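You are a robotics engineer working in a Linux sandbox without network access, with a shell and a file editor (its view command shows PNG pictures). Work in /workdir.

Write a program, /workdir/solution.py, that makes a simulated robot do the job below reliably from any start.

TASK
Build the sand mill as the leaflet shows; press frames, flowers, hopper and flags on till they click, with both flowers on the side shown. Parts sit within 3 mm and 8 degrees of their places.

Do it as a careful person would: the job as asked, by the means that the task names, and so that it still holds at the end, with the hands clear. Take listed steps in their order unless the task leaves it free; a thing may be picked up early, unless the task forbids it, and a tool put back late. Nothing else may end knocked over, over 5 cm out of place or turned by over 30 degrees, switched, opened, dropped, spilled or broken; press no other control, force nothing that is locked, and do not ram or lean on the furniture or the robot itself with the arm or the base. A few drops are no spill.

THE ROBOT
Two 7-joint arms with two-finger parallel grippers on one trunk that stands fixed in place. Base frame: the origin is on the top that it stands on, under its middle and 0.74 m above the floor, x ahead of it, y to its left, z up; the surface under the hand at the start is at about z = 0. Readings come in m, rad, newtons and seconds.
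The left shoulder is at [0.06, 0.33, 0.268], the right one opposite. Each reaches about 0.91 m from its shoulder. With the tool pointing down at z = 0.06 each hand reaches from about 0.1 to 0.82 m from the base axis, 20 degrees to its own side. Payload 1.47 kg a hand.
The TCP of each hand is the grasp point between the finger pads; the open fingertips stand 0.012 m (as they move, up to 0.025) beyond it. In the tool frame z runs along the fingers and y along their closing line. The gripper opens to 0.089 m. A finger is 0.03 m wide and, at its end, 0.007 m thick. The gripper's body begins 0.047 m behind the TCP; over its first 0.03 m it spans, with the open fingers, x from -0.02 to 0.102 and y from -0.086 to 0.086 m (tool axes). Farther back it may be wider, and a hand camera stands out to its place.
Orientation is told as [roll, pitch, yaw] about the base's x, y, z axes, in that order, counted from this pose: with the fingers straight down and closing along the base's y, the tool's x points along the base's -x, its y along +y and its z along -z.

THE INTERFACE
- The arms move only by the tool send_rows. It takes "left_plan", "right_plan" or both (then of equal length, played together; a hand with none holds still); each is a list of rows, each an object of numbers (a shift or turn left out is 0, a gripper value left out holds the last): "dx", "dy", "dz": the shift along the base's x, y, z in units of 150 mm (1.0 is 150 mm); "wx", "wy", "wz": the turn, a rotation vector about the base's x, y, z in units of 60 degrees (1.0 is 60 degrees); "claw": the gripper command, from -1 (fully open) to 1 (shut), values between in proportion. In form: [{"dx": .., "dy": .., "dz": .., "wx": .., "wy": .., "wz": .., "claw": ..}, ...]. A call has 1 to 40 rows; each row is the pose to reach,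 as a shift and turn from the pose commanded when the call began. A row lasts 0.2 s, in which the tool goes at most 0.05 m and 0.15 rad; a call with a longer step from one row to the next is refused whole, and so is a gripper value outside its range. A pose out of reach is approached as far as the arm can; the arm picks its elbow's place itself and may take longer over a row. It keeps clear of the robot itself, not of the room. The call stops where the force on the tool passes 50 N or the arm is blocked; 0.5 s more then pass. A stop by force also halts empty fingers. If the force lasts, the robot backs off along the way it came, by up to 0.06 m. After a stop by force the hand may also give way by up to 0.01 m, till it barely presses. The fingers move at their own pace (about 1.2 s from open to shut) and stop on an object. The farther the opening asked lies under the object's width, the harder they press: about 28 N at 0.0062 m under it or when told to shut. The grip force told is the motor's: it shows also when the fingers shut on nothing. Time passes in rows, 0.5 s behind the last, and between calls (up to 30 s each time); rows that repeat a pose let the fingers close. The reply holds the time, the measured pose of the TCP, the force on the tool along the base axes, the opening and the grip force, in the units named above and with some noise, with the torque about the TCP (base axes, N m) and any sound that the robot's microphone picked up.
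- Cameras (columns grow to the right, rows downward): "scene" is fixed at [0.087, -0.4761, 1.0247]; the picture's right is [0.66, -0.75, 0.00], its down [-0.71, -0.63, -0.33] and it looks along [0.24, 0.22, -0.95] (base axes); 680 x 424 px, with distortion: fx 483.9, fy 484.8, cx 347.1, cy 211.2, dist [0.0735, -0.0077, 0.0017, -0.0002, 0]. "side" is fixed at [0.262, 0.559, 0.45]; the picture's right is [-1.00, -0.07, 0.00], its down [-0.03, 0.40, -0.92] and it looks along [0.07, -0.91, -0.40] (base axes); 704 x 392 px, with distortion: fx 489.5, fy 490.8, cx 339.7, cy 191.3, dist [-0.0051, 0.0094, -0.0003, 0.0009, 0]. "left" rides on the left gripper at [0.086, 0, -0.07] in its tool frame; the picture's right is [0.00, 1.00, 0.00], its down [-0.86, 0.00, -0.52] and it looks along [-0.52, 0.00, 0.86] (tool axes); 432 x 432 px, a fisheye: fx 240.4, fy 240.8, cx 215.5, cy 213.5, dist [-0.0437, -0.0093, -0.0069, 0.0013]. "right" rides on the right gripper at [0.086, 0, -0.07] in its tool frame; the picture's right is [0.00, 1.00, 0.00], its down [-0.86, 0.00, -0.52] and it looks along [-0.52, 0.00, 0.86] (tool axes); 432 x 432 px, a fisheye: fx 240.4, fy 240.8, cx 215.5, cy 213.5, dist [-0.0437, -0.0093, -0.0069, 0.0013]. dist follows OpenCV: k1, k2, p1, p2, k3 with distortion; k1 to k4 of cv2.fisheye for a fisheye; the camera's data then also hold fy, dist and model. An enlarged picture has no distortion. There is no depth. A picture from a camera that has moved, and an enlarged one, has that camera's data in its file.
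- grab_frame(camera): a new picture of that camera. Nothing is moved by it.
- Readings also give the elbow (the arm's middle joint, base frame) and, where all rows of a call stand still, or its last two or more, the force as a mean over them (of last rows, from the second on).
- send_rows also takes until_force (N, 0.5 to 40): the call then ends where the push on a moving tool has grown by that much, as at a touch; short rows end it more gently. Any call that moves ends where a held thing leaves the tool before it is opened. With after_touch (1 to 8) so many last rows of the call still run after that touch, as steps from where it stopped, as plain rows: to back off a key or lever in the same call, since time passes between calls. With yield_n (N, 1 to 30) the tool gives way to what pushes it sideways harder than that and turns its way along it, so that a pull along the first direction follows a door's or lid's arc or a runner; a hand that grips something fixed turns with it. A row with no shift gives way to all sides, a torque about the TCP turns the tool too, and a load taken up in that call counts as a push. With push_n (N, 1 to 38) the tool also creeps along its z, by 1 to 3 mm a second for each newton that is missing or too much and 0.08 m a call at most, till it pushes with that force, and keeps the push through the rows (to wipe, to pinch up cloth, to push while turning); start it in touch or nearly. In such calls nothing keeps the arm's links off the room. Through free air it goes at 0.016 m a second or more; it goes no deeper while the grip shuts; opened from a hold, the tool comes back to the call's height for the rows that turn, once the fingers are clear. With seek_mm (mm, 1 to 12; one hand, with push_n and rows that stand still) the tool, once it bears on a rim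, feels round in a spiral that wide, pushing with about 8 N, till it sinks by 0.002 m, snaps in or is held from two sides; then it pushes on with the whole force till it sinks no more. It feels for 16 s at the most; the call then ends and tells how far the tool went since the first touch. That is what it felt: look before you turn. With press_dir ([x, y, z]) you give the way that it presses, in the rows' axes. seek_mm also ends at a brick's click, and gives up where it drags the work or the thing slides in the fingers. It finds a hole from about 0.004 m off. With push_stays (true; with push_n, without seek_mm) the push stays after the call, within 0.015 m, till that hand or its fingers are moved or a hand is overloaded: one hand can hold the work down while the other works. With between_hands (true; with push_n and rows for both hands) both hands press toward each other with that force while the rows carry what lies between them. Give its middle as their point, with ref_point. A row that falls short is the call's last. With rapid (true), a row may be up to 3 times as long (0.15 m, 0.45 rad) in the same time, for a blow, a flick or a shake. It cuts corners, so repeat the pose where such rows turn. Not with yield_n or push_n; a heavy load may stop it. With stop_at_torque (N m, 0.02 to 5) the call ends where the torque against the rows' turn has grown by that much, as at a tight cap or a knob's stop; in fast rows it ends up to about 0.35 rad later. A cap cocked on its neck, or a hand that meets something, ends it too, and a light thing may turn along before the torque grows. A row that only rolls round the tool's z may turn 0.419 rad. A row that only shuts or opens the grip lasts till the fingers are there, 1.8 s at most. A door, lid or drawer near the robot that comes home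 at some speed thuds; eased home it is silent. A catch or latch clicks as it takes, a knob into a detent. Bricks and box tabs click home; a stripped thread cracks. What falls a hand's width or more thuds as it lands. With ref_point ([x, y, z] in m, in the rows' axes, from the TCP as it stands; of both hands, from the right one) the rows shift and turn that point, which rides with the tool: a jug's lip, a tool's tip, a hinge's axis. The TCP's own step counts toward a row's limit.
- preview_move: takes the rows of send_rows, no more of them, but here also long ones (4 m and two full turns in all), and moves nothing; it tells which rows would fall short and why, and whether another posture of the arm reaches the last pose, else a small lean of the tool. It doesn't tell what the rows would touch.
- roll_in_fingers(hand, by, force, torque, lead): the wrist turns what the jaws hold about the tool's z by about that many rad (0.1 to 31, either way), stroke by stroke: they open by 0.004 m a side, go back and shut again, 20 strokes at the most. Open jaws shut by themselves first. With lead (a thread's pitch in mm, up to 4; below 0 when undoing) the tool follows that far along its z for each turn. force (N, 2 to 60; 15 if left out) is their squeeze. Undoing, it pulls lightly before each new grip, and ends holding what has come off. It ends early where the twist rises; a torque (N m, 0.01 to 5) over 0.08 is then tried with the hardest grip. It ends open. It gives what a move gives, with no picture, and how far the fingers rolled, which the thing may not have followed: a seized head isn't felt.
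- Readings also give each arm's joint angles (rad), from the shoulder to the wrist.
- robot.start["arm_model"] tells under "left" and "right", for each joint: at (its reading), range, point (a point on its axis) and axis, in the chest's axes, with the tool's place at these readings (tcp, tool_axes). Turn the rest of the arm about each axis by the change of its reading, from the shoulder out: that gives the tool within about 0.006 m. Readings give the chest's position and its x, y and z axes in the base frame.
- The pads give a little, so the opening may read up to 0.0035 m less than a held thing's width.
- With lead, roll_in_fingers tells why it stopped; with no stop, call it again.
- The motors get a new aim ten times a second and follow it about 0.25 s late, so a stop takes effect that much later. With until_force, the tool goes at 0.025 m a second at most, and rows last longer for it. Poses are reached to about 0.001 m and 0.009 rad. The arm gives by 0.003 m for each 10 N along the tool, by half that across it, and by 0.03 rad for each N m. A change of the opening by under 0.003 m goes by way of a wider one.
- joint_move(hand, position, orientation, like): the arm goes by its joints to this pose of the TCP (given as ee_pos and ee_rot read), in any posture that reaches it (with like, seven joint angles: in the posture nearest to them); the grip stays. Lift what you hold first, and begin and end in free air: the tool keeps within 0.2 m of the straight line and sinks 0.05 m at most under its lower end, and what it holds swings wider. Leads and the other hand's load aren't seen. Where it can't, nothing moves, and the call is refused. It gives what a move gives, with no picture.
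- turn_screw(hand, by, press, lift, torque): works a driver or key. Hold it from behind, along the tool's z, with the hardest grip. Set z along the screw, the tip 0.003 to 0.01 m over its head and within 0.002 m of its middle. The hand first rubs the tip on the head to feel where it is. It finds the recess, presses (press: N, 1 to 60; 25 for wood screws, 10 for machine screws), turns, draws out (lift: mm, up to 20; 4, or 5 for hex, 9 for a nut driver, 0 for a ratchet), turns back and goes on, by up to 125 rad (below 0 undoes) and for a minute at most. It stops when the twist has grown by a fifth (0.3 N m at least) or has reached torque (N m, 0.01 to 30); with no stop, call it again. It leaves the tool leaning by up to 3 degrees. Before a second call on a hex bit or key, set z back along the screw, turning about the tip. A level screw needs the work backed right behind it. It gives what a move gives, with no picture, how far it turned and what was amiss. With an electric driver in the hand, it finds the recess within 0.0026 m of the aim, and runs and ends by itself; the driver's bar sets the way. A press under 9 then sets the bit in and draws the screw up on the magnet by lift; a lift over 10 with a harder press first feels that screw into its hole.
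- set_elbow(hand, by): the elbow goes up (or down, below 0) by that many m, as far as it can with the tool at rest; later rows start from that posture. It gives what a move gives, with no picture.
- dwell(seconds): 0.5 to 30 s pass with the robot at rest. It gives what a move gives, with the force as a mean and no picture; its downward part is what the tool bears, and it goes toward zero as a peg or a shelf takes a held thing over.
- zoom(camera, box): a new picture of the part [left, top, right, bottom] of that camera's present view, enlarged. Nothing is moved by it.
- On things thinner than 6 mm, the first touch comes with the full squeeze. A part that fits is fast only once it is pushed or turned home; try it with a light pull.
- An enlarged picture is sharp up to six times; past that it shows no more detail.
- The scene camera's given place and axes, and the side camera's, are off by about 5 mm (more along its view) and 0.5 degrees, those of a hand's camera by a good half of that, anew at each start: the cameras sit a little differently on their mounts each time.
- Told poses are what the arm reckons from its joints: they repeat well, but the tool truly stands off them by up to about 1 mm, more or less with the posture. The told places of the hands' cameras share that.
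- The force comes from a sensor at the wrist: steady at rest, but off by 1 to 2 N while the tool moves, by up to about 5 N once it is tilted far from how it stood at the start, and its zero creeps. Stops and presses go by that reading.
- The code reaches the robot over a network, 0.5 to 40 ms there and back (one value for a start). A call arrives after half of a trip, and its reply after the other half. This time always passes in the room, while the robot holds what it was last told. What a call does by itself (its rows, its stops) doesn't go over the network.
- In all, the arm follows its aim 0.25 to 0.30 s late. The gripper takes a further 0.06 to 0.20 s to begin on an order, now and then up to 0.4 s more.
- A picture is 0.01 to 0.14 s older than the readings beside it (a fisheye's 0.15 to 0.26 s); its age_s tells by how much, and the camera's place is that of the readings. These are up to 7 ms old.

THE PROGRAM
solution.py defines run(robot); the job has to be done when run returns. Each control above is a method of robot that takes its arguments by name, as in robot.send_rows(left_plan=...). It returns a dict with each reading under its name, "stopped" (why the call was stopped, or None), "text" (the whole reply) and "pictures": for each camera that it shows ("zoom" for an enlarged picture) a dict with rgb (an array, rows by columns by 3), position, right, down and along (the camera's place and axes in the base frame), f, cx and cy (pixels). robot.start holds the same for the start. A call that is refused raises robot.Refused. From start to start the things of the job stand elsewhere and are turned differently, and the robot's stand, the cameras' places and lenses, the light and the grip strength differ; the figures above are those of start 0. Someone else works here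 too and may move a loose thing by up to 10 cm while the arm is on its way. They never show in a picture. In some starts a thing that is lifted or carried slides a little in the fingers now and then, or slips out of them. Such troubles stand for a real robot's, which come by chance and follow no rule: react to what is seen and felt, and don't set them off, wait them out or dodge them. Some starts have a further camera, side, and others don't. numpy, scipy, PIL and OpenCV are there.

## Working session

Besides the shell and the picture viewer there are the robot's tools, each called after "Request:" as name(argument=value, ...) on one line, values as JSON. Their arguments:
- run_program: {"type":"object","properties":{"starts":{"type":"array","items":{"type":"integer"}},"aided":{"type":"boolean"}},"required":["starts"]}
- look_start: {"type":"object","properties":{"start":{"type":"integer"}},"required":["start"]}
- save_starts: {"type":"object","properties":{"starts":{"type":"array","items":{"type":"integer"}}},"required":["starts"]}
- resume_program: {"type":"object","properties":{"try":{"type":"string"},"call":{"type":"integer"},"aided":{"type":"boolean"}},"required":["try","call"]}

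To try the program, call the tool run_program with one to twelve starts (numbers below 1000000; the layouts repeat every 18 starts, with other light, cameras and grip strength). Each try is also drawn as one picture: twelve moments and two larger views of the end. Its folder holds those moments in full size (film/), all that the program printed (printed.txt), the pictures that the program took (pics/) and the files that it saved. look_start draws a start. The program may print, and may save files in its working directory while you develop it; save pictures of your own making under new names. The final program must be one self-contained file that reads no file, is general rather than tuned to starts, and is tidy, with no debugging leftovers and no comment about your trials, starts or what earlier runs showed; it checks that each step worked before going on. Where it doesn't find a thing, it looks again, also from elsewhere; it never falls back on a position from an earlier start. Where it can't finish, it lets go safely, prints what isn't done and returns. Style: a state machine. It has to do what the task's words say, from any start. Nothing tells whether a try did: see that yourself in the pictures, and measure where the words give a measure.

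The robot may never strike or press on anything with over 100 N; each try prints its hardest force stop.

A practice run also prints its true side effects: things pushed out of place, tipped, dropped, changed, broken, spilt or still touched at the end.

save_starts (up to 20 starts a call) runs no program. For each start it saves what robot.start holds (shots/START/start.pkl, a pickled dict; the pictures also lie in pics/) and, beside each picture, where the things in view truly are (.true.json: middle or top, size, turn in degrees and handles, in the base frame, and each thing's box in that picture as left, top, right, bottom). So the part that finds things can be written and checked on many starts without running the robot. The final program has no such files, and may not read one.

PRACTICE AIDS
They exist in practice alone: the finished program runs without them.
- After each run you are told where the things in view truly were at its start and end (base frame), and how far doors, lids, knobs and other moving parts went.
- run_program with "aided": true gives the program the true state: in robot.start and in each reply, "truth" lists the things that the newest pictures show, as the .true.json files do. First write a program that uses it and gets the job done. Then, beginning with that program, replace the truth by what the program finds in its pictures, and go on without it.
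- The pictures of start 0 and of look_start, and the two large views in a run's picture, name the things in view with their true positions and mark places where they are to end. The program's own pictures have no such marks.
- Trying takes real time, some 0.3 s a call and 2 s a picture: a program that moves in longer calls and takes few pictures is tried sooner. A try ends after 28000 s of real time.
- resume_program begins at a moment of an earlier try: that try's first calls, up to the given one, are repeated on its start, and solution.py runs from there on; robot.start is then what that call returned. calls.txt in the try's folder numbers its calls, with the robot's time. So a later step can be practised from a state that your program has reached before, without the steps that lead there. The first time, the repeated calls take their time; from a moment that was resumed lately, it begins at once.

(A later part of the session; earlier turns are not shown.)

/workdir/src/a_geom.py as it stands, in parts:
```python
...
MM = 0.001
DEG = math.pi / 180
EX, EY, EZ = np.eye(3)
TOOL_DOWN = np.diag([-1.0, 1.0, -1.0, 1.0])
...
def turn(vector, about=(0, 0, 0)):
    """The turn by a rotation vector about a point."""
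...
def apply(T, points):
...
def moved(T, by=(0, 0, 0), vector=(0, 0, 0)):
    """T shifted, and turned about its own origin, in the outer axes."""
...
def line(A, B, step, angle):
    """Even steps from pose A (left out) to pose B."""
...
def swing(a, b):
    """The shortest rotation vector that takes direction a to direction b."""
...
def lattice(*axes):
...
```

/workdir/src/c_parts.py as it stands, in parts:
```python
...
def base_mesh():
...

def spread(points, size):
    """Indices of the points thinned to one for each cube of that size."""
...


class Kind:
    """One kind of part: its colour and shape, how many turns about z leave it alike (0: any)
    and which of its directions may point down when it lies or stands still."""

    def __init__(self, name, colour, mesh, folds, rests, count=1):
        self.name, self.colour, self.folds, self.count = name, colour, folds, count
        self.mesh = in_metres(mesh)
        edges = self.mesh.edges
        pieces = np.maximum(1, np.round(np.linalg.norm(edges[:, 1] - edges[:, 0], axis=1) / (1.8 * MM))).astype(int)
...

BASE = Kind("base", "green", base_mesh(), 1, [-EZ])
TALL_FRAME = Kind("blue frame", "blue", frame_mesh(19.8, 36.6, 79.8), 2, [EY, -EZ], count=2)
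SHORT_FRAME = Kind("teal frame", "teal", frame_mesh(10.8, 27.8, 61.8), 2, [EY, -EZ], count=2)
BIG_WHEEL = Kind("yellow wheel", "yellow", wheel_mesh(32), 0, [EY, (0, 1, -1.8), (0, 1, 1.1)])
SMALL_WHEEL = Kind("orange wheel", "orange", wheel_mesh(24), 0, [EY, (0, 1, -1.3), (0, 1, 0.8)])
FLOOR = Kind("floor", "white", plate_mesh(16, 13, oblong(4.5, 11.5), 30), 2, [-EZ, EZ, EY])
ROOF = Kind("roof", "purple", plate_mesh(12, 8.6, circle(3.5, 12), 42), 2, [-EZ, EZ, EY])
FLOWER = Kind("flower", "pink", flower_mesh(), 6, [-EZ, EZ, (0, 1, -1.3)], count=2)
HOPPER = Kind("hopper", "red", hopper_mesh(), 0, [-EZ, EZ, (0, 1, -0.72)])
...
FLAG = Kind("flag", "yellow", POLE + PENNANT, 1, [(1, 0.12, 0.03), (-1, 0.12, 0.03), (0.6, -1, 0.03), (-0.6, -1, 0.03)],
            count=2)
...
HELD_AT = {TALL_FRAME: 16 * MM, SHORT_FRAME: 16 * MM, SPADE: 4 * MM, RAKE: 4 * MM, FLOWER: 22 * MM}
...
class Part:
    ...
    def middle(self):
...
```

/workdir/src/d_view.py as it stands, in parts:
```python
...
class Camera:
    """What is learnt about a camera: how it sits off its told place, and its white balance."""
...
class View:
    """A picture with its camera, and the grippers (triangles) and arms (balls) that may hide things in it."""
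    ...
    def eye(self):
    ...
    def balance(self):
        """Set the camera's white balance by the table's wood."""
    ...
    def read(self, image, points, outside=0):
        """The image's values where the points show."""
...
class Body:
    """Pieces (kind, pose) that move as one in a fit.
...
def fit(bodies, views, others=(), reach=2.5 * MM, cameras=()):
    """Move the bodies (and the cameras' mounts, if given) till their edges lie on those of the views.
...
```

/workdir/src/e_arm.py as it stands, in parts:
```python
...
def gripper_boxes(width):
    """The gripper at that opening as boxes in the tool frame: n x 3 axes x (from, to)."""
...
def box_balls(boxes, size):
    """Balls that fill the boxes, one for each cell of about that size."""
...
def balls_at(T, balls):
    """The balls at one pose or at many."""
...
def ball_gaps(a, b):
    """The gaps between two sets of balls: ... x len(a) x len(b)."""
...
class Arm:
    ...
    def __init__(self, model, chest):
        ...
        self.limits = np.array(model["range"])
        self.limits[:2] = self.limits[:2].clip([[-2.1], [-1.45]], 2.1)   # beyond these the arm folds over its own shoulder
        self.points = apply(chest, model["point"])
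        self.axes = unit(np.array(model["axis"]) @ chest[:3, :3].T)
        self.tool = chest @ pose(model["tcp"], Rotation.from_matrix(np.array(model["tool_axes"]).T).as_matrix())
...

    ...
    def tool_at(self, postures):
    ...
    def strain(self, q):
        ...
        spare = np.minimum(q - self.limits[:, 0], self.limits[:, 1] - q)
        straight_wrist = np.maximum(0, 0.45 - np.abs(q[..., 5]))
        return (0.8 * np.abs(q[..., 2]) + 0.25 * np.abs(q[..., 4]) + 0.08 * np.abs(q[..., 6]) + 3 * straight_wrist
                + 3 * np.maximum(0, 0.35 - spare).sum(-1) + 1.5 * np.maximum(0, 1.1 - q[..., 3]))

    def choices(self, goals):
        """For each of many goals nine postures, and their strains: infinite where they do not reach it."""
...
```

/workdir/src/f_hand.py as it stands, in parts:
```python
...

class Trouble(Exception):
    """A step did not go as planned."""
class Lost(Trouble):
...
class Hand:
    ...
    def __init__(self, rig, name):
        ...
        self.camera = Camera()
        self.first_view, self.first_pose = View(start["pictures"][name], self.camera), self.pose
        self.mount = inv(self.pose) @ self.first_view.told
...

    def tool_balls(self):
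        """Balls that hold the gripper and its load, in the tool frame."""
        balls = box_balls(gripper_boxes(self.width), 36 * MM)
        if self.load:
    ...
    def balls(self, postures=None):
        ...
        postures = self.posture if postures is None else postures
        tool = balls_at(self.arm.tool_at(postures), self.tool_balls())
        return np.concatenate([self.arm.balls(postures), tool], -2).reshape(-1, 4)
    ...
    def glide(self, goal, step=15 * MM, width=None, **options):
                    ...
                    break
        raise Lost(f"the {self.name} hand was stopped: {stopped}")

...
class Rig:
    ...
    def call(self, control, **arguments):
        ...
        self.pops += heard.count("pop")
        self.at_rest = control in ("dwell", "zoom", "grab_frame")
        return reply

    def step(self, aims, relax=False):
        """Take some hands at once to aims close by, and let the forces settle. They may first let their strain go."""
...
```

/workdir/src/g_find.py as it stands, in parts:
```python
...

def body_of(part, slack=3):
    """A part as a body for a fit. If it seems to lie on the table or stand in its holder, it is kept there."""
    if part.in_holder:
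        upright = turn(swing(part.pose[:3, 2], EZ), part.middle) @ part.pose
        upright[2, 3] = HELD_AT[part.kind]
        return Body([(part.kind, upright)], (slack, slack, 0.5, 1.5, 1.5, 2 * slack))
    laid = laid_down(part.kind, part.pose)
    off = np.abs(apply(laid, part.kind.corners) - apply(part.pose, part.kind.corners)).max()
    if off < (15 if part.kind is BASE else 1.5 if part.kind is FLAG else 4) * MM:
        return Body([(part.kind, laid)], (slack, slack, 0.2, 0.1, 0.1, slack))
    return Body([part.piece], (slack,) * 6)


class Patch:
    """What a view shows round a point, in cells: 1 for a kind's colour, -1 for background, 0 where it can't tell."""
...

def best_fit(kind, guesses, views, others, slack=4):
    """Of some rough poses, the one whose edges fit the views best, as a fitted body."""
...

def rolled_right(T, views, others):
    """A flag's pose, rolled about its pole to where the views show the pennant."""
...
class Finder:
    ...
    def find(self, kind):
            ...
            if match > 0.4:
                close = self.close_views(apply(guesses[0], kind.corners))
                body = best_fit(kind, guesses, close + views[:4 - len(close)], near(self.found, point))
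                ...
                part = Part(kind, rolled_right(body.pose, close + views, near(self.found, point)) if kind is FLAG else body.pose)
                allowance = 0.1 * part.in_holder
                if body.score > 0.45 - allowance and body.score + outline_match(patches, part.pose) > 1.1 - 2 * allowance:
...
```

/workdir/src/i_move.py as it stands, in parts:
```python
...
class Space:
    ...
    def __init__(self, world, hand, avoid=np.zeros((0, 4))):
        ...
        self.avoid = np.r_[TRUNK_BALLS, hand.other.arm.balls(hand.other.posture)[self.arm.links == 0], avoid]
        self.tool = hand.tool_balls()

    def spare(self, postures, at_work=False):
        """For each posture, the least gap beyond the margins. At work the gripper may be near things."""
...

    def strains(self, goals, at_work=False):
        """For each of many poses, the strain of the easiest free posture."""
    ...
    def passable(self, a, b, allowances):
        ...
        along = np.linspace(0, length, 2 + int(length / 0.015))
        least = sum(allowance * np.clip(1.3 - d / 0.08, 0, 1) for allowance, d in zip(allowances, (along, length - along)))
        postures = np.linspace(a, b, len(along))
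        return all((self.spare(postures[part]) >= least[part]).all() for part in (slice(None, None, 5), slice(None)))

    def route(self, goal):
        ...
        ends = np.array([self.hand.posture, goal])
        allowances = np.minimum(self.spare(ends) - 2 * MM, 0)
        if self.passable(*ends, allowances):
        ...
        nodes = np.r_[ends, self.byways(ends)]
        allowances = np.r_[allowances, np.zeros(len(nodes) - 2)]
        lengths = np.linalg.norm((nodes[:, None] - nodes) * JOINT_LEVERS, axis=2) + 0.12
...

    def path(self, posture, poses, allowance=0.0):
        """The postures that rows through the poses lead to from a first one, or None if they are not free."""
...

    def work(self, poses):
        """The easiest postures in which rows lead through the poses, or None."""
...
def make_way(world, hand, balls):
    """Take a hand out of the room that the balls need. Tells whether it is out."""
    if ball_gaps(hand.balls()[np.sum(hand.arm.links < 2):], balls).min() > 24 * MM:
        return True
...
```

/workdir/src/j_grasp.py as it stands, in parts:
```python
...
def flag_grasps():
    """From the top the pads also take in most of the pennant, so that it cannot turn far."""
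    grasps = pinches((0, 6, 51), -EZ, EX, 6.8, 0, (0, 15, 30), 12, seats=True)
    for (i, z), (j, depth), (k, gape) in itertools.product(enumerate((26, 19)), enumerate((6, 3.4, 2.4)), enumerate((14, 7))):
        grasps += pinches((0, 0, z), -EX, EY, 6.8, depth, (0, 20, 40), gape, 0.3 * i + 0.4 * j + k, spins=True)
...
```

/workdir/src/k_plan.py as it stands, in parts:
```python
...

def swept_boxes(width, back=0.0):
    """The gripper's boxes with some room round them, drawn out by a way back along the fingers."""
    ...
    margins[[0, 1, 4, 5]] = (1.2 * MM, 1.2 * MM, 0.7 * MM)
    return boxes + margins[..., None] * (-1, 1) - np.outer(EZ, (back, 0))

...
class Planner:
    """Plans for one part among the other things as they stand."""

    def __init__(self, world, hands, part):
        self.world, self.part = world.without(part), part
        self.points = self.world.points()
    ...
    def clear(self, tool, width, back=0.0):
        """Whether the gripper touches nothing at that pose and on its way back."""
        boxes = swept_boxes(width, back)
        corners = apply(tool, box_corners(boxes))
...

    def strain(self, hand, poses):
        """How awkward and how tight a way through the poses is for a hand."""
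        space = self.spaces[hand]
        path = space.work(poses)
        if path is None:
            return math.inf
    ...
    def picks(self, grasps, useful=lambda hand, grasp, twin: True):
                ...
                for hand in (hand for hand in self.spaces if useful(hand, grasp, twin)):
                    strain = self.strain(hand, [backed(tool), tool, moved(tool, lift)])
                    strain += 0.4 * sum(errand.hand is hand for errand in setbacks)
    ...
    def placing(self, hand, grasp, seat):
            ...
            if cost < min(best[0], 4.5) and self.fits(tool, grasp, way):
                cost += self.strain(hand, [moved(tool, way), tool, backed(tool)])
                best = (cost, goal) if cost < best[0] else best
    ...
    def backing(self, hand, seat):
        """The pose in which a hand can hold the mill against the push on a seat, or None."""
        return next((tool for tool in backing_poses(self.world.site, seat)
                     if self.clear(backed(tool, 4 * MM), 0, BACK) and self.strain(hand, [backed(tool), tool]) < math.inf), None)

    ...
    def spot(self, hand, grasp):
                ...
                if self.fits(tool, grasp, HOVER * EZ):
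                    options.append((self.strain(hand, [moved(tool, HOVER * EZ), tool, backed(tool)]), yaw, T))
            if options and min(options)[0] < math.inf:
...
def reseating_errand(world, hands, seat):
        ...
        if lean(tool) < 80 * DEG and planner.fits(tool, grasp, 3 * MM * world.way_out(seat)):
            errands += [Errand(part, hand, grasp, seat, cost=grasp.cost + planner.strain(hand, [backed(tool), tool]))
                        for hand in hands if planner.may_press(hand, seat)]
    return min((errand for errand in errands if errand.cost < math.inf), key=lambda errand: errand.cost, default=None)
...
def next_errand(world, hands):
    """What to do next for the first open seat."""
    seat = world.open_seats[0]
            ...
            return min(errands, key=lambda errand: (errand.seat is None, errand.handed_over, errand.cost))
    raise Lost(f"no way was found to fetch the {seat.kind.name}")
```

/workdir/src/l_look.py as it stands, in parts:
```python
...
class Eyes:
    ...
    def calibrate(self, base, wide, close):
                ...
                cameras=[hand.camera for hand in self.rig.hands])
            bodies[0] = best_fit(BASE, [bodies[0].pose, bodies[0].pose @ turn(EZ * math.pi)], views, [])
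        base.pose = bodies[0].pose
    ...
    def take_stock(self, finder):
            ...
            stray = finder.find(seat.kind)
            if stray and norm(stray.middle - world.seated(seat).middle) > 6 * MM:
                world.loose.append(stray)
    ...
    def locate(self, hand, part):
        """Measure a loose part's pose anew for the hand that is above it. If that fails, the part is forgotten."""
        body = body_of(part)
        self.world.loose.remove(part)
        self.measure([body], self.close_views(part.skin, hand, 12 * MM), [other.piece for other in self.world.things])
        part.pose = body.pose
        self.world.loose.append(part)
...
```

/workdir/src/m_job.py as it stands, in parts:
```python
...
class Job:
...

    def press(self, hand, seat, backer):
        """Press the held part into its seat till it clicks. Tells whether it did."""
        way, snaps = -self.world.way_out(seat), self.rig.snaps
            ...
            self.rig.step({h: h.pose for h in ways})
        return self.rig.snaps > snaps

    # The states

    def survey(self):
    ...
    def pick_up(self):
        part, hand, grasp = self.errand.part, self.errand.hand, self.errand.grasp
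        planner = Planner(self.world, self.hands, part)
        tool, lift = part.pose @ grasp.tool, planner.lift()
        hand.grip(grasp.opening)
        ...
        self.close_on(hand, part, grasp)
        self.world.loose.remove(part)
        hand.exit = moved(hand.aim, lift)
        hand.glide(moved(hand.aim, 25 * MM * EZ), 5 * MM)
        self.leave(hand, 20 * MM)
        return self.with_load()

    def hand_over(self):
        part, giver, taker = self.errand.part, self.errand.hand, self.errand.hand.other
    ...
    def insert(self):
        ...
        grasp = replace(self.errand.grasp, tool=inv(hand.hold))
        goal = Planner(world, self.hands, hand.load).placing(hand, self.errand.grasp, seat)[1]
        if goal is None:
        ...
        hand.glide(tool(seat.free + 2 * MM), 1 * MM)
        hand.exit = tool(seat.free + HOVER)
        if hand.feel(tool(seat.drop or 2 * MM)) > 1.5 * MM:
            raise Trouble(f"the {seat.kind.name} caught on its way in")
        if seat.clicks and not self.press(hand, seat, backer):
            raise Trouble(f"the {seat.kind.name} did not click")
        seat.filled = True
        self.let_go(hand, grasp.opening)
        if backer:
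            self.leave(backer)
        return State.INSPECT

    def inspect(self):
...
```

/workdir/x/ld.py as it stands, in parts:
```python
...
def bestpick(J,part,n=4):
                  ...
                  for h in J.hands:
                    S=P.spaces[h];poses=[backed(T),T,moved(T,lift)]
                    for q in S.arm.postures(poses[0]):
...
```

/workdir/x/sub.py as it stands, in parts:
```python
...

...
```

```bash
cd /workdir && python3 - <<'E'
import sys;sys.path.insert(0,'x')
from sub import *
# ---- arm
sub('e','''        self.limits[:2] = self.limits[:2].clip([[-2.1], [-1.45]], 2.1)   # beyond these the arm folds over its own shoulder
''','''        self.limits[:2] = self.limits[:2].clip([[-2.1], [-1.45]], 2.1)   # beyond these the arm folds over its own shoulder
        self.limits[5, 0] = 0                                            # the wrist keeps to one side of straight
''')
between('e','        straight_wrist =','    def choices','''        return (0.8 * np.abs(q[..., 2]) + 0.25 * np.abs(q[..., 4]) + 0.08 * np.abs(q[..., 6])
                + 3 * np.maximum(0, 0.4 - spare).sum(-1) + 1.5 * np.maximum(0, 1.1 - q[..., 3]))

''')
# ---- hand
sub('f','''    def tool_balls(self):
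        """Balls that hold the gripper and its load, in the tool frame."""
        balls = box_balls(gripper_boxes(self.width), 36 * MM)''','''    def tool_balls(self, width):
        """Balls that hold the gripper at that opening and its load, in the tool frame."""
        balls = box_balls(gripper_boxes(width), 36 * MM)''')
sub('f','self.tool_balls())','self.tool_balls(self.width))')
sub('f','''        raise Lost(f"the {self.name} hand was stopped: {stopped}")''','''        raise (Refusal if stopped == OUT_OF_REACH else Lost)(f"the {self.name} hand was stopped: {stopped}")''')
sub('f','''class Trouble(Exception):''','''OUT_OF_REACH = "out of reach"


class Trouble(Exception):''')
sub('f','''        self.at_rest = control in ("dwell", "zoom", "grab_frame")
        return reply''','''        self.at_rest = control in ("dwell", "zoom", "grab_frame")
        if OUT_OF_REACH in reply["text"] and not reply["stopped"]:
            return {**reply, "stopped": OUT_OF_REACH}
        return reply''')
# ---- move
sub('i','hand.tool_balls()','hand.tool_balls(hand.width)')
between('i','    def spare(','    def strains','''    def gaps(self, postures, at_work=False):
        """For each posture, the least gaps beyond the margins, kind by kind. At work the gripper may be near things."""
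        links = np.r_[self.arm.links, np.full(len(self.tool), 7)]
        balls = np.concatenate([self.arm.balls(postures), balls_at(self.arm.tool_at(postures), self.tool)], 1)
        outer = balls[:, (links >= 3) & (links < (7 if at_work else 8))]
        centres, radii = outer[..., :3], outer[..., 3] + (12 if at_work else 21) * MM
        upper = balls[:, links == 2]
        gaps = [self.world.wall_gaps(centres) - radii,
                self.world.wall_gaps(upper[..., :3]) - upper[..., 3] - 8 * MM,
                centres[..., 2] - radii - self.world.ground,
                np.minimum(self.things.query(centres, distance_upper_bound=0.1)[0] - radii, 1),
                ball_gaps(balls[:, links >= 2], self.avoid).min(2) - 24 * MM,
                ball_gaps(balls[:, links >= 5], balls[:, links <= 2]).min(2) - (32 if at_work else 25) * MM,
                ball_gaps(balls[:, links == 7], balls[:, (links == 3) | (links == 4)]).min(2) - 20 * MM]
        return np.stack([kind.min(1) for kind in gaps], 1)

    def spare(self, postures, at_work=False):
        return self.gaps(postures, at_work).min(1)

''')
sub('i','''        least = sum(allowance * np.clip(1.3 - d / 0.08, 0, 1) for allowance, d in zip(allowances, (along, length - along)))''',
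'''        least = np.clip(1.3 - np.c_[along, length - along] / 0.08, 0, 1) @ allowances
        least = np.maximum(least, allowances.min(0))''')
sub('i','(self.spare(postures[part]) >=','(self.gaps(postures[part]) >=')
sub('i','np.minimum(self.spare(ends) - 2 * MM, 0)','np.minimum(self.gaps(ends) - 3 * MM, 0)')
sub('i','allowances = np.r_[allowances, np.zeros(len(nodes) - 2)]','allowances = np.pad(allowances, ((0, len(nodes) - 2), (0, 0)))')
sub('i','def path(self, posture, poses, allowance=0.0):','def path(self, posture, poses, allowance):')
between('i','    def work(','def hop','''    def work(self, poses, allowance=0.0):
        """The easiest postures in which rows lead through the poses, or None."""
        for posture in self.arm.postures(poses[0]):
            if self.spare(posture[None], at_work=True)[0] > -allowance:
                path = self.path(posture, poses, allowance)
                if path is not None:
                    return path
        return None


''')
sub('i','''    path = space.work(poses)
''','''    path = next((path for allowance in (0, 4 * MM) if (path := space.work(poses, allowance)) is not None), None)
''')
sub('i','balls).min() > 24 * MM:','balls).min() > 28 * MM:')
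# ---- planner
sub('k','''def swept_boxes(width, back=0.0):''','''def swept_boxes(width, back=0.0, room=1.0):''')
sub('k','margins[..., None] * (-1, 1)','margins[..., None] * (-room, room)')
sub('k','''    """Plans for one part among the other things as they stand."""

    def __init__(self, world, hands, part):
        self.world, self.part = world.without(part), part''','''    """Plans for one part among the other things as they stand, with that share of the usual room round the gripper."""

    def __init__(self, world, hands, part, room=1.0):
        self.world, self.part, self.room = world.without(part), part, room''')
sub('k','boxes = swept_boxes(width, back)','boxes = swept_boxes(width, back, self.room)')
sub('k','''    def strain(self, hand, poses):
        """How awkward and how tight a way through the poses is for a hand."""
        space = self.spaces[hand]
''','''    def strain(self, hand, width, poses):
        """How awkward and how tight a way through the poses is for a hand at that opening."""
        space = self.spaces[hand]
        space.tool = hand.tool_balls(width)
''')
sub('k','self.strain(hand, [backed(tool), tool, moved','self.strain(hand, twin.opening, [backed(tool), tool, moved')
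sub('k','self.strain(hand, [moved(tool, way)','self.strain(hand, grasp.opening, [moved(tool, way)')
sub('k','''        return next((tool for tool in backing_poses(self.world.site, seat)
                     if self.clear(backed(tool, 4 * MM), 0, BACK) and self.strain(hand, [backed(tool), tool]) < math.inf), None)''',
'''        return next((tool for tool in backing_poses(self.world.site, seat) if self.clear(backed(tool, 4 * MM), 0, BACK)
                     and self.strain(hand, 0, [backed(tool), tool]) < math.inf), None)''')
sub('k','options.append((self.strain(hand, [moved(tool, HOVER * EZ), tool, backed(tool)]), yaw, T))','options.append((self.strain(hand, grasp.opening, [moved(tool, HOVER * EZ), tool, backed(tool)]), yaw, T))')
sub('k','''            errands += [Errand(part, hand, grasp, seat, cost=grasp.cost + planner.strain(hand, [backed(tool), tool]))
                        for hand in hands if planner.may_press(hand, seat)]''','''            for hand in (hand for hand in hands if planner.may_press(hand, seat)):
                strain = planner.strain(hand, grasp.opening, [backed(tool), tool])
                errands.append(Errand(part, hand, grasp, seat, cost=grasp.cost + strain))''')
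sub('k','''    raise Lost(f"no way was found to fetch the {seat.kind.name}")''','''    world.loose = [part for part in world.loose if part.kind is BASE or all(part is not other for other, _ in wanted)]
    raise Lost(f"no way was found to fetch the {seat.kind.name}")''')
sub('k','''    """What to do next for the first open seat."""''','''    """What to do next for the first open seat. Parts that there is no way to fetch are forgotten, to be found anew."""''')
# ---- grasps
sub('j','''    """From the top the pads also take in most of the pennant, so that it cannot turn far."""
    grasps = pinches((0, 6, 51), -EZ, EX, 6.8, 0, (0, 15, 30), 12, seats=True)
''','''    """From the top, with most of the pennant between the pads so that it cannot turn far; end to end; across the pole."""
    grasps = pinches((0, 6, 51), -EZ, EX, 6.8, 0, (0, 15, 30), 12, seats=True)
    for aside in (-12, 12):
        grasps += pinches((0, aside, 31.5), -EX, EZ, 80, 2.4, (0,), cost=2.5, spins=True)
''')
# ---- kinds
sub('c','''    and which of its directions may point down when it lies or stands still."""

    def __init__(self, name, colour, mesh, folds, rests, count=1):
        self.name, self.colour, self.folds, self.count = name, colour, folds, count''','''    and which of its directions may point down when it lies or stands still.
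    Its double is a half turn after which it looks nearly the same."""

    def __init__(self, name, colour, mesh, folds, rests, count=1, double=None):
        self.name, self.colour, self.folds, self.count = name, colour, folds, count
        self.lookalikes = [np.eye(4)] + ([] if double is None else [double])''')
sub('c','base_mesh(), 1, [-EZ])','base_mesh(), 1, [-EZ], double=turn(EZ * math.pi))')
sub('c','(0, 1, 1.1)])','(0, 1, 1.1)], double=overturned(0))')
sub('c','(0, 1, 0.8)])','(0, 1, 0.8)], double=overturned(0))')
sub('c','30), 2, [-EZ, EZ, EY])','30), 2, [-EZ, EZ, EY], double=overturned(6))')
sub('c','42), 2, [-EZ, EZ, EY])','42), 2, [-EZ, EZ, EY], double=overturned(6))')
sub('c','[-EZ, EZ, (0, 1, -1.3)], count=2)','[-EZ, EZ, (0, 1, -1.3)], count=2, double=overturned(11.5))')
sub('c','''def spread(''','''def overturned(z):
    """A half turn about the x direction at that height."""
    return turn(EX * math.pi, EZ * z * MM)


def spread(''')
# ---- find
between('g','def body_of','class Patch','''def body_of(part, slack=3):
    """A part as a body for a fit. If it seems to lie on the table or stand in its holder, it is kept there."""
    if part.in_holder:
        upright = turn(swing(part.pose[:3, 2], EZ), part.middle) @ part.pose
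        upright[2, 3], tilt = HELD_AT[part.kind], 0.1 if part.kind is FLOWER else 1.5
        return Body([(part.kind, upright)], (slack, slack, 0.2, tilt, tilt, 2 * slack))
    laid = laid_down(part.kind, part.pose)
    if apart(part.kind, laid, part.pose) < (15 if part.kind is BASE else 1.5 if part.kind is FLAG else 4) * MM:
        return Body([(part.kind, laid)], (slack, slack, 0.2, 0.1, 0.1, slack))
    return Body([part.piece], (slack,) * 6)


''')
sub('g','def body_of','''def apart(kind, A, B):
    """How far a part's corners are apart in two poses, at the most."""
    return np.abs(apply(A, kind.corners) - apply(B, kind.corners)).max()


def body_of''')
between('g','def best_fit','def rolled_right','''def best_fit(kind, guesses, views, others):
    """Of some rough poses, the one whose edges fit the views best, as a fitted body."""
    def merit(body):
        sunk = max(0, -apply(body.pose, kind.corners)[:, 2].min() - 2 * MM)
        upside_down, propped_up = body.pose[2, 2] < -0.9, body.sigma[2] > 1
        return (body.score - 0.3 - sunk / (20 * MM) - 0.08 * upside_down - 0.04 * propped_up) * body.points

    bodies = [body_of(Part(kind, T), 4) for T in guesses]
    for body in bodies:
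        fit([body], views, others, reach=3 * MM)
    DEBUG.append([(int(math.acos(np.clip(b.pose[2,2],-1,1))/DEG), round(float(b.score),2), b.points) for b in bodies])
    return max(bodies, key=merit)


def second_thoughts(kind, T, views, others):
    """The best fit among a pose and those that it may be mistaken for."""
    guesses = [T @ lookalike for lookalike in kind.lookalikes]
    guesses += [laid for T in guesses if 1.5 * MM < apart(kind, laid := laid_down(kind, T), T) < 14 * MM]
    return best_fit(kind, guesses, views, others)


''')
between('g','                close = self.close_views(apply(guesses[0]','                allowance =','''                close, others = self.close_views(apply(guesses[0], kind.corners)), near(self.found, point)
                views = (close + views)[:4]
                body = second_thoughts(kind, best_fit(kind, guesses, views, others).pose, views, others)
                DEBUG.append((round(float(match), 2), round(float(outline_match(patches, body.pose)), 2)))
                part = Part(kind, rolled_right(body.pose, views, others) if kind is FLAG else body.pose)
''')
# ---- look
sub('l','best_fit(BASE, [bodies[0].pose, bodies[0].pose @ turn(EZ * math.pi)], views, [])','second_thoughts(BASE, bodies[0].pose, views, [])')
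sub('l','world.seated(seat).middle) > 6 * MM:','world.seated(seat).middle) > 22 * MM:')
between('l','        body = body_of(part)\n','        part.pose = body.pose','''        self.world.loose.remove(part)
        views, others = self.close_views(part.skin, hand, 12 * MM), [other.piece for other in self.world.things]
        body = body_of(part)
        self.measure([body], views, others)
        if part.kind is not FLAG:
            body = second_thoughts(part.kind, body.pose, views, others)
''')
# ---- job
sub('m','''    def press(self, hand, seat, backer):
        """Press the held part into its seat till it clicks. Tells whether it did."""''','''    def press(self, hand, seat, backer):
        """Press the held part into its seat till it clicks."""''')
sub('m','''        return self.rig.snaps > snaps

    # The states''','''
    # The states''')
sub('m','''        hand.exit = tool(seat.free + HOVER)
        if hand.feel(tool(seat.drop or 2 * MM)) > 1.5 * MM:
            raise Trouble(f"the {seat.kind.name} caught on its way in")
        if seat.clicks and not self.press(hand, seat, backer):
            raise Trouble(f"the {seat.kind.name} did not click")
        seat.filled = True
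        self.let_go(hand, grasp.opening)
        if backer:
            self.leave(backer)
        return State.INSPECT
''','''        hand.exit, snaps = tool(seat.free + HOVER), self.rig.snaps
        left = hand.feel(tool(seat.drop or 2 * MM))
        if left > (4 if self.rig.snaps > snaps else 1.5) * MM:
            raise Trouble(f"the {seat.kind.name} caught on its way in")
        if seat.clicks:
            self.press(hand, seat, backer)
        seat.filled = True
        self.let_go(hand, grasp.opening)
        if backer:
            self.leave(backer)
        if seat.clicks and self.rig.snaps == snaps:
            self.suspects.insert(0, seat)
            return State.RESEAT
        return State.INSPECT
''')
sub('m','''        planner = Planner(self.world, self.hands, part)
        tool, lift''','''        planner = Planner(self.world, self.hands, part, room=0.3)
        tool, lift''')
sub('m','Planner(world, self.hands, hand.load).placing','Planner(world, self.hands, hand.load, room=0.5).placing')
E
cat > x/why.py <<'E'
def why(S,Q,w=False): return dict(zip("wall upwall ground things avoid self1 self2".split(),[(int(g*1000),) for g in S.gaps(Q,w).min(0)]))
def explain(S,poses):
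    Q=S.arm.postures(poses[0])
    if not Q: print('   no IK')
    for q in Q:
        p=S.arm.follow(q,[T for A,B in zip(poses,poses[1:]) for T in line(A,B,.03,.2)])
        print('   ',q,'nofollow'*(p is None),{k:v for k,v in why(S,q[None] if p is None else p,True).items() if v[0]<5})
E
sed -i 's/S=P.spaces\[h\];poses=/S=P.spaces[h];S.tool=h.tool_balls(t.opening);poses=/' x/ld.py
cat x/lib.py x/sv.py x/pl.py; python3 - <<'E'
from PIL import Image
a=Image.open('/workdir/shots/14/pics/000_scene.png').crop((440,100,680,424)).resize((720,972),Image.BICUBIC);a.save('/tmp/a.png')
E
```

```text
import glob,pickle,json,sys,time
exec(''.join(open(f).read() for f in sorted(glob.glob('/workdir/src/*.py'))))
np.set_printoptions(suppress=True,precision=3,linewidth=170)
def start(i): return pickle.load(open(f'/workdir/shots/{i}/start.pkl','rb'))
def arms(i):
    s=start(i);c=pose(s["chest position"], np.array(s["chest axes"]).T);return {h:Arm(s['arm_model'][h],c) for h in('left','right')}
def P3(T): return '(%s | %s)'%(' '.join('%.1f'%v for v in T[:3,3]/MM),' '.join('%.1f'%v for v in Rotation.from_matrix(T[:3,:3]).as_euler('xyz',degrees=True)))
def D3(A,B):
    d=gap(A,B);return '[%s | %s]'%(' '.join('%.2f'%v for v in d[0]/MM),' '.join('%.2f'%v for v in d[1]/DEG))
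import warnings;warnings.filterwarnings('ignore',message='Gimbal')
PAL=np.array([(128,128,128),(0,0,0),(255,255,255),(160,120,80),(0,200,0),(0,180,180),(0,0,255),(150,0,200),(255,120,200),(255,0,0),(255,128,0),(255,255,0)],np.uint8)
def show(ims,cols,name='m0.png',size=(300,300)):
    ims=[cv2.resize(np.ascontiguousarray(i),size,interpolation=cv2.INTER_AREA) for i in ims];ims+=[0*ims[0]]*(-len(ims)%cols)
    cv2.imwrite(name,np.concatenate([np.concatenate(ims[k:k+cols],1) for k in range(0,len(ims),cols)])[...,::-1])
exec(open('/workdir/x/lib.py').read())
exec(open('/workdir/x/tr.py').read().split('if __name__')[0])
SV={int(d.split('start')[1]):d for d in sorted(glob.glob('/workdir/runs/02[78]_*'))}
def survey_views(i):
    s,D=pickle.load(open(SV[i]+'/D.pkl','rb'))
    class Rb: start=s
    rig=Rig(Rb);V=[]
    for cam,p,st in D:
        if cam=='scene': rig.ov=View(p,Camera());rig.ov.balance();continue
        h=rig.hands[cam=='right']
        for g,(q,T,w) in zip(rig.hands,st):
            rig.readings[g.name+'_joint angles']=q;rig.readings[g.name+'_ee_pos']=T[:3,3];rig.readings[g.name+'_ee_rot']=Rotation.from_matrix((T@TOOL_DOWN)[:3,:3]).as_euler('xyz')
        v=rig.view(p,h.camera);v.balance();V.append(v)
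    return rig,V
def terr(i,p):
    ts=[t for t in truth(i%18) if all(w in t['name'] for w in p.kind.name.split())]
    if not ts: return 'no truth'
    t=min(ts,key=lambda t:norm(p.middle-t['centre']));return '%s yaw %d/%d tilt %d/%d'%(((p.middle-t['centre'])*1000).round(1),heading(p.pose[:3,0])/DEG,t['yaw'],math.acos(np.clip(p.pose[2,2],-1,1))/DEG,t['tilt'])
def draw(V,parts,name='m0.png'):
    ims=[]
    cover=triangles_of([p.piece for p in parts])
    for v in V:
        im=cv2.resize(v.rgb,None,fx=1.5,fy=1.5,interpolation=cv2.INTER_CUBIC)
        for p in parts:
            for u in v.project(Matches(v,Body([p.piece],0),cover,.001).points): cv2.circle(im,tuple(np.round((u*1.5+.25)*16).astype(int).tolist()),4,(255,0,255) if p.kind.colour not in('pink','purple') else (0,255,0),-1,cv2.LINE_AA,4)
        ims.append(im[:540])
    cv2.imwrite(name,np.concatenate([np.concatenate(ims[k:k+len(ims)//2],1) for k in (0,len(ims)//2)])[...,::-1])
# offline planner walk-through from x/w*.pkl or a snapshot
exec(open('/workdir/x/lib.py').read())
K={k.name:k for k in KIT+[LEAFLET,RACK,STAND]}
def walk(J):
    W=J.world;t=time.time()
    if not W.mill:
        base=next(p for p in W.loose if p.kind is BASE);W.site=choose_site(W,J.hands,base);print('site',P3(W.site),'base',P3(base.pose),'%.0fs'%(time.time()-t),flush=True)
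        if W.site is base.pose: W.loose.remove(base);W.seats[0].filled=True
    out=[]
    try:
      for n in range(40):
        if not W.open_seats: break
        t=time.time();e=next_errand(W,J.hands);out.append('%s:%s%s%s(%d°,%.1f,%.0fs)'%(e.part.kind.name.split()[0],e.hand.name[0],'>HO'*e.handed_over,'' if e.seat else '>ASIDE',lean(e.part.pose@e.grasp.tool)/DEG,e.cost,time.time()-t))
        print(' ',out.pop(),end='',flush=True)
        if e.seat: W.loose.remove(e.part);e.seat.filled=True
        else: e.part.asides+=1;e.part.pose=Planner(W,J.hands,e.part).spot(e.hand,e.grasp)
    except Trouble as x: out.append('FAIL '+str(x))
    print(' ',*out,flush=True)
if __name__=='__main__':
  for a in sys.argv[1:]:
    if '_' in a:
        d=glob.glob(f'runs/{a}')[0];i=int(d.split('start')[1])%18;S=pickle.load(open(d+'/snap.pkl','rb'));s=[v for k,v in S.items() if k!='static' and v['state']=='PLAN'][0];S=S['static']
        parts=s['loose']+([('base',s['site'])] if s['filled'][0] else [])+S['fixtures'];C,low,high=S['clutter'].astype(float),S['low'],S['high']
    else:
        i=int(a);parts,C,low,high=pickle.load(open(f'x/w{i}.pkl','rb'))
        sp=[T for n,T in parts if n=='spade'][0][:3,3]*(1,1,0);parts=[p for p in parts if p[0] not in('rake','spade')]
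        parts+=[('spade',pose(sp+(0,0,.004))@turn(EZ*90*DEG)),('rake',pose(sp+(0,-.066,.004))@turn(EZ*90*DEG)),('stand',pose(sp-(0,.033,0))),('rack',pose(np.mean([T[:3,3]*(1,1,0) for n,T in parts if 'frame' in n],0)))]
    class Rb: start=start(i)
    J=Job(Rb);W=J.world;W.low,W.high,W.clutter,W.ground=low,high,C,0
    W.loose=[Part(K[n],T) for n,T in parts if K[n] in KIT];W.fixtures=[Part(K[n],T) for n,T in parts if K[n] not in KIT]
    for p in W.loose: p.pose=body_of(p).pose
    print(a,end=' ')
    try: walk(J)
    except Trouble as x: print(x)
```

View /tmp/a.png

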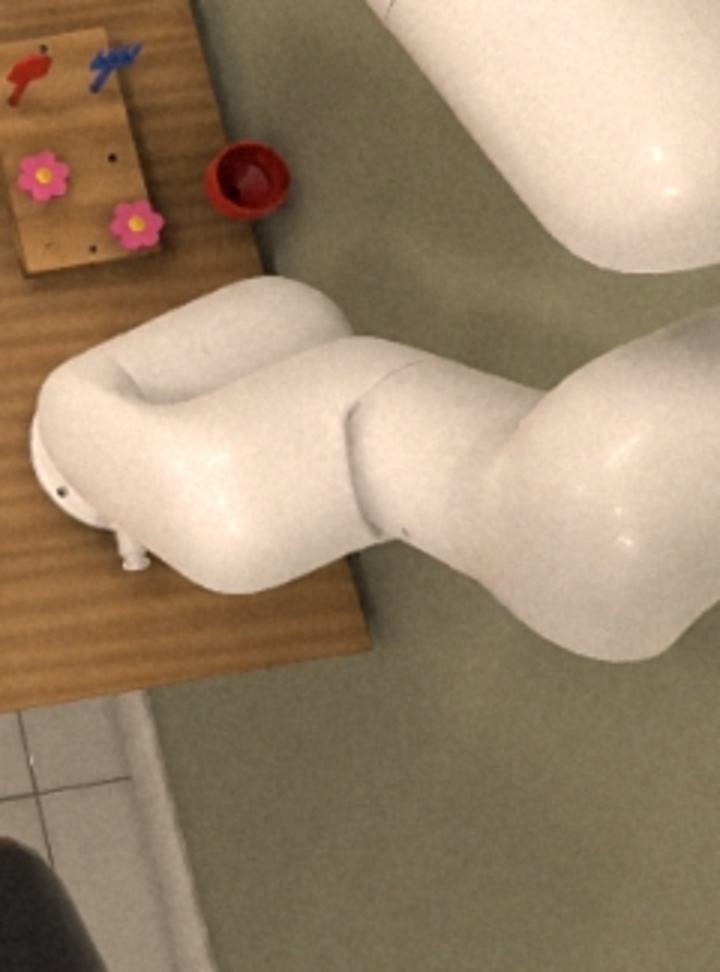

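```bash
cd /workdir && cat > /tmp/t.py <<'E'
exec(open('x/lib.py').read())
ims=[]
for i in (14,50,68,9,45,63,17,53,6,42,2,38):
    s=start(i);v=View(s['pictures']['scene'],Camera());v.balance();lo,hi=table_corners([v])
    ys=lo[1]+np.arange(-.1,.1,.001);xs=np.arange(-.7,.5,.004)
    a=v.read(v.rgb[...,2],lattice(xs,ys,[-.74])[:,:,0]);b=v.read(v.rgb[...,0],lattice(xs,ys,[0])[:,:,0])
    im=np.repeat(np.r_[a[:190],b[190:]][...,None],3,2).astype(np.uint8);im[::6,::20]=(255,0,0);im[::3,100]=(0,255,0);ims.append(im);print(i,lo,v.eye)
show(ims,6,'/tmp/a.png',(266,400))
E
OMP_NUM_THREADS=1 python3 /tmp/t.py
```

```text
14 [-0.112 -0.472] [-0.055 -0.005  1.037]
50 [-0.104 -0.48 ] [-0.045  0.025  1.037]
68 [-0.108 -0.49 ] [-0.059  0.12   1.015]
9 [-0.06  -0.534] [0.033 0.123 0.953]
45 [-0.064 -0.532] [0.033 0.11  0.957]
63 [-0.056 -0.54 ] [0.084 0.09  0.976]
17 [-0.124 -0.526] [ 0.133 -0.352  1.45 ]
53 [-0.112 -0.534] [-0.045 -0.013  1.079]
6 [-0.064 -0.58 ] [ 0.27  -0.077  1.118]
42 [-0.056 -0.588] [0.03  0.077 1.056]
2 [-0.116 -0.476] [-0.008  0.077  1.026]
38 [-0.112 -0.478] [ 0.109 -0.022  1.061]
```

View /tmp/a.png

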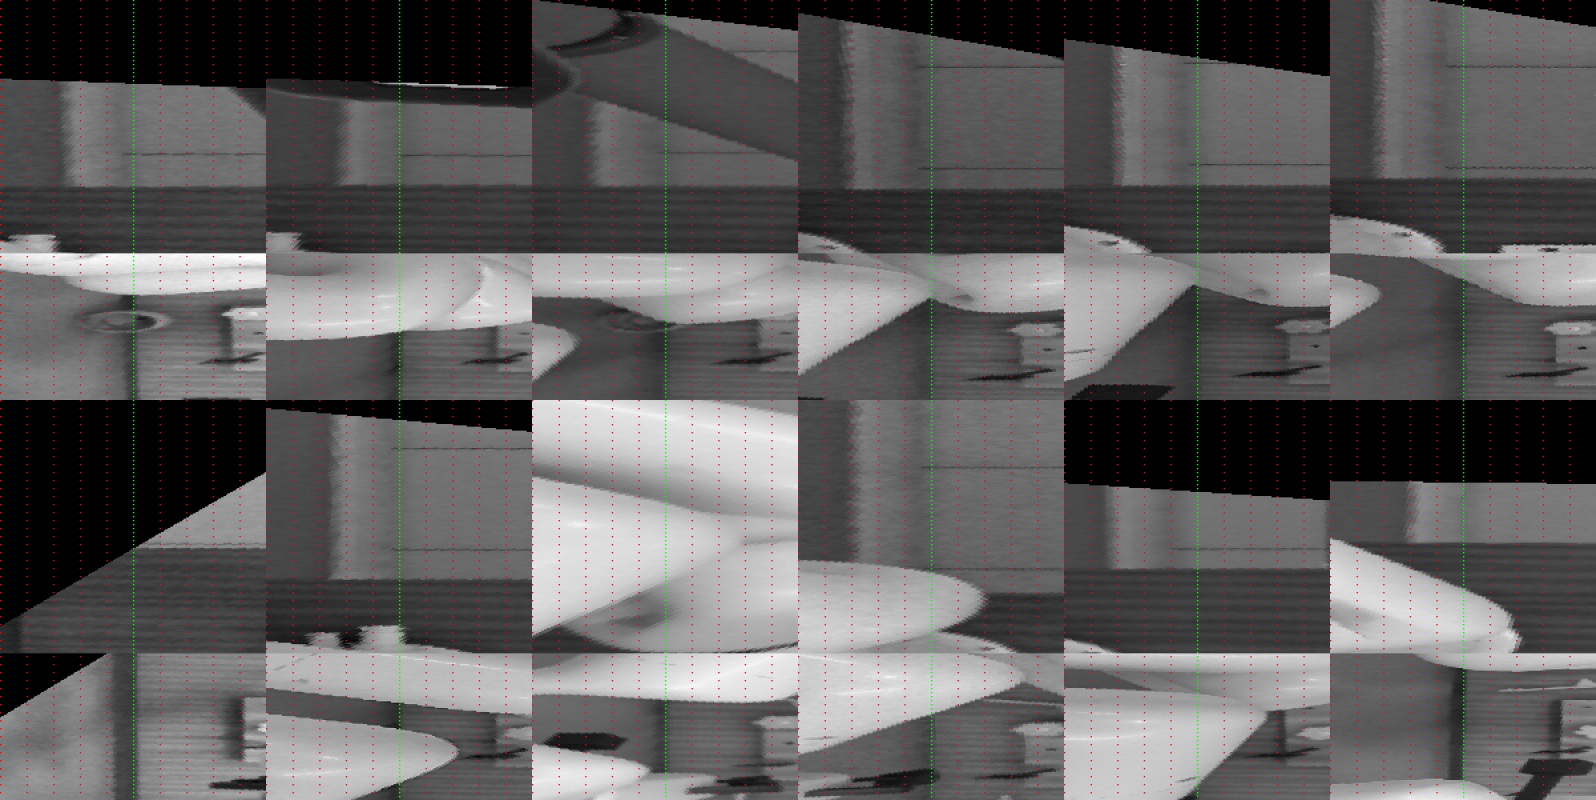

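```bash
cd /workdir && grep -h -i -B1 "wall\|blocked\|lean" runs/007*/out.txt runs/009*/out.txt runs/021*/out.txt | cut -c1-330 | head -12
```

```text
   #129 t=153.7 cpu 0.0 joint_move left  (315.1 247.5 337.6 | 0.1 -24.1 -89.9) F[-0.3, -0.2, 1.0] M[0.08, -0.03, 0.01] w79.6/0 q[-0.05, -0.78, -0.01, 2.42, 0.42, 1.52, 1.49] dq 0.01
   #130 t=156.6 cpu 0.0 joint_move right  (240.7 -173.6 230.6 | -3.6 -2.0 -142.1) F[-0.1, 0.0, -0.2] M[-0.01, -0.02, 0.0] w88.8/0 q[0.58, -0.82, 0.06, 2.69, 0.11, 1.31, -0.07] dq 0.39 the right forearm leant on something, up to 86 N hardest press of base, trunk or arm so far: 57 N stops so far: 1 stopped (right hand): the arm wa
--
   #11 t=167.0 cpu 0.0 send_rows right  (184.2 -160.3 48.5 | 0.0 0.1 -100.4) F[-0.2, 0.4, -0.3] M[-0.06, -0.04, -0.02] w0.0/22
   #12 t=168.6 cpu 0.0 send_rows right  (182.5 -161.0 144.4 | -0.1 -0.6 -100.1) F[-0.1, 0.2, 0.1] M[-0.02, -0.02, 0.0] w0.0/22 the right forearm leant on something, up to 72 N hardest press of base, trunk or arm so far: 70 N stops so far: 1 stopped in row 6 (right hand): the arm was blocked (forearm on something outside); the co
--
> roof 30 190 (30.3 -0.1 213.8 | 180.0 0.0 90.0) [-0.6  0.  -0.1] [ 0.2 -0.2  0.5] []
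   #14 t=336.8 cpu 0.0 send_rows right  (321.3 -126.8 223.1 | -24.2 0.0 -176.8) F[-1.0, 0.6, 0.4] M[-0.07, -0.12, -0.08] w0.0/23 q[0.68 -0.64 -0.22 2.69 0.32 0.92 0.26] the right forearm leant on something, up to 77 N hardest press of base, trunk or arm so far: 76 N stops so far: 1 stopped in row 5 (right hand): the arm was bloc
```

```bash
cd /workdir && cat > /tmp/t.py <<'E'
exec(open('x/lib.py').read())
A=arms(11)['right']
for q in ([0.58, -0.82, 0.06, 2.69, 0.11, 1.31, -0.07],[0.68,-0.64,-0.22,2.69,0.32,0.92,0.26]):
    B=A.balls(q);d=B[:,1]-B[:,3];print(d.min(),A.links[d.argmin()],d.argmin())
E
OMP_NUM_THREADS=1 python3 /tmp/t.py; ls -d runs/021* runs/007*
```

```text
-0.5299699414543525 3 15
-0.531256668373098 3 15
runs/007_start11
runs/021_start11
```

```bash
cd /workdir && cat > /tmp/t.py <<'E'
exec(open('x/ld.py').read())
def nx(J):
    t=time.time()
    try: e=next_errand(J.world,J.hands);print(' =>',e.part.kind.name,e.hand.name,'HO'*e.handed_over,'' if e.seat else 'ASIDE',P3(e.part.pose@e.grasp.tool@TOOL_DOWN),'w',e.grasp.width,'cost %.1f'%e.cost,'%.0fs'%(time.time()-t))
    except Trouble as x: print(' =>',x,'%.0fs'%(time.time()-t))
for run,call,kind in(('043_start78',339,FLOWER),('043_start89',379,FLOWER),('043_start81',561,FLAG),('043_start86',179,FLOOR),('043_start82',332,SMALL_WHEEL),('043_start86',179,HOPPER),('043_start74',434,FLAG)):
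    J=load(run,call);W=J.world;print('=====',run,kind.name)
    for p in W.loose:
        if p.kind is FLOOR: p.pose=laid_down(FLOOR,p.pose@overturned(6))
        p.pose=body_of(p).pose
    while W.open_seats[0].kind is not kind:
        s=W.open_seats[0];s.filled=True;W.loose.remove([p for p in W.loose if p.kind is s.kind][0])
    if run[-2:]=='74': W.loose=[p for p in W.loose if p.middle[0]<.45]
    for p in W.loose:
        if p.kind is kind: bestpick(J,p,1)
    nx(J)
E
OMP_NUM_THREADS=1 python3 /tmp/t.py | cut -c1-200
```

```text
===== 043_start78 flower
flower (269.6 -477.6 22.0 | -0.0 0.0 -88.4) fitting 26
   left (269.2 -465.5 52.2 | -0.0 -30.0 -88.4) [1.65, 1.11, -0.68, 1.05, 1.03, 0.76, 2.39] {}
   right (269.6 -477.6 49.7 | 0.0 -0.0 151.6) [-0.61, -0.59, 0.0, 2.93, -0.0, 0.79, -0.12] {}
flower (286.8 -421.5 22.0 | -0.0 0.0 -90.3) fitting 16
   left (279.7 -417.3 51.7 | 0.0 -20.0 -30.3) [1.37, 1.08, -0.0, 0.81, -0.3, 1.03, -2.17] {}
   right (297.3 -415.5 52.2 | -0.0 -30.0 -150.3) [0.64, -0.12, -0.69, 2.53, -0.37, 1.2, -0.32] {}
 => flower right   (297.3 -415.5 52.2 | -0.0 -30.0 -150.3) w 0.0365 cost 5.4 3s
===== 043_start89 flower
flower (218.7 -360.9 22.0 | -0.0 0.0 -89.7) fitting 44
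   left (229.1 -354.8 52.2 | -0.0 -30.0 -149.7) [1.13, 0.91, 0.0, 1.13, 0.58, 1.13, 1.41] {}
   right (232.1 -353.0 51.7 | -0.0 -40.0 -149.7) [0.21, -0.09, 0.0, 2.6, -0.21, 1.31, -0.19] {}
 => flower right   (232.1 -353.0 51.7 | -0.0 -40.0 -149.7) w 0.0365 cost 5.7 1s
===== 043_start81 flag
flag (232.6 -416.3 5.6 | 91.7 -31.0 175.7) fitting 4
   right (226.2 -383.9 20.4 | 1.5 -15.0 176.2) [0.35, -0.63, -0.66, 2.95, -0.49, 1.05, 0.22] {'wall': (-8,)}
 => no way was found to fetch the flag 8s
===== 043_start86 floor
floor (-0.1 -115.7 0.0 | -0.0 0.0 -160.3) fitting 48
   left (-22.2 -123.6 25.5 | -0.0 15.0 -160.3) [1.22, 0.4, 0.69, 2.05, -0.54, 1.02, 2.58] {'avoid': (-17,)}
   right (-27.0 -125.3 26.8 | 0.0 -30.0 19.7) [1.83, -0.44, 0.71, 2.9, -0.21, 0.88, -0.87] {'wall': (-15,), 'avoid': (0,), 'self1': (0,)}
 => no way was found to fetch the floor 81s
===== 043_start82 orange wheel
orange wheel (175.9 326.0 24.0 | -90.0 -2.7 174.5) fitting 50
   left (185.2 273.4 38.3 | 47.8 -17.4 66.3) [0.58, 0.11, 0.0, 2.51, -0.08, 1.39, -1.22] {}
   right (181.0 273.8 41.5 | -32.5 21.5 -108.6) [1.18, 0.48, -0.0, 1.94, 1.05, 0.7, -1.01] {}
 => orange wheel right HO  (180.2 284.4 38.4 | -30.0 -0.0 -95.5) w 0.006 cost 0.8 1s
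===== 043_start86 hopper
hopper (238.3 -467.9 0.0 | 0.0 -0.0 12.3) fitting 2
   left (238.8 -457.3 54.3 | 0.0 -30.0 -92.7) [1.31, 0.91, 0.01, 1.22, 0.3, 0.52, 2.62] {}
 => hopper left   (238.8 -457.3 54.3 | 0.0 -30.0 -92.7) w 0.0582 cost 3.0 8s
===== 043_start74 flag
flag (172.0 -442.0 6.4 | -96.1 85.0 5.4) fitting 39
 => no way was found to fetch the flag 12s
```

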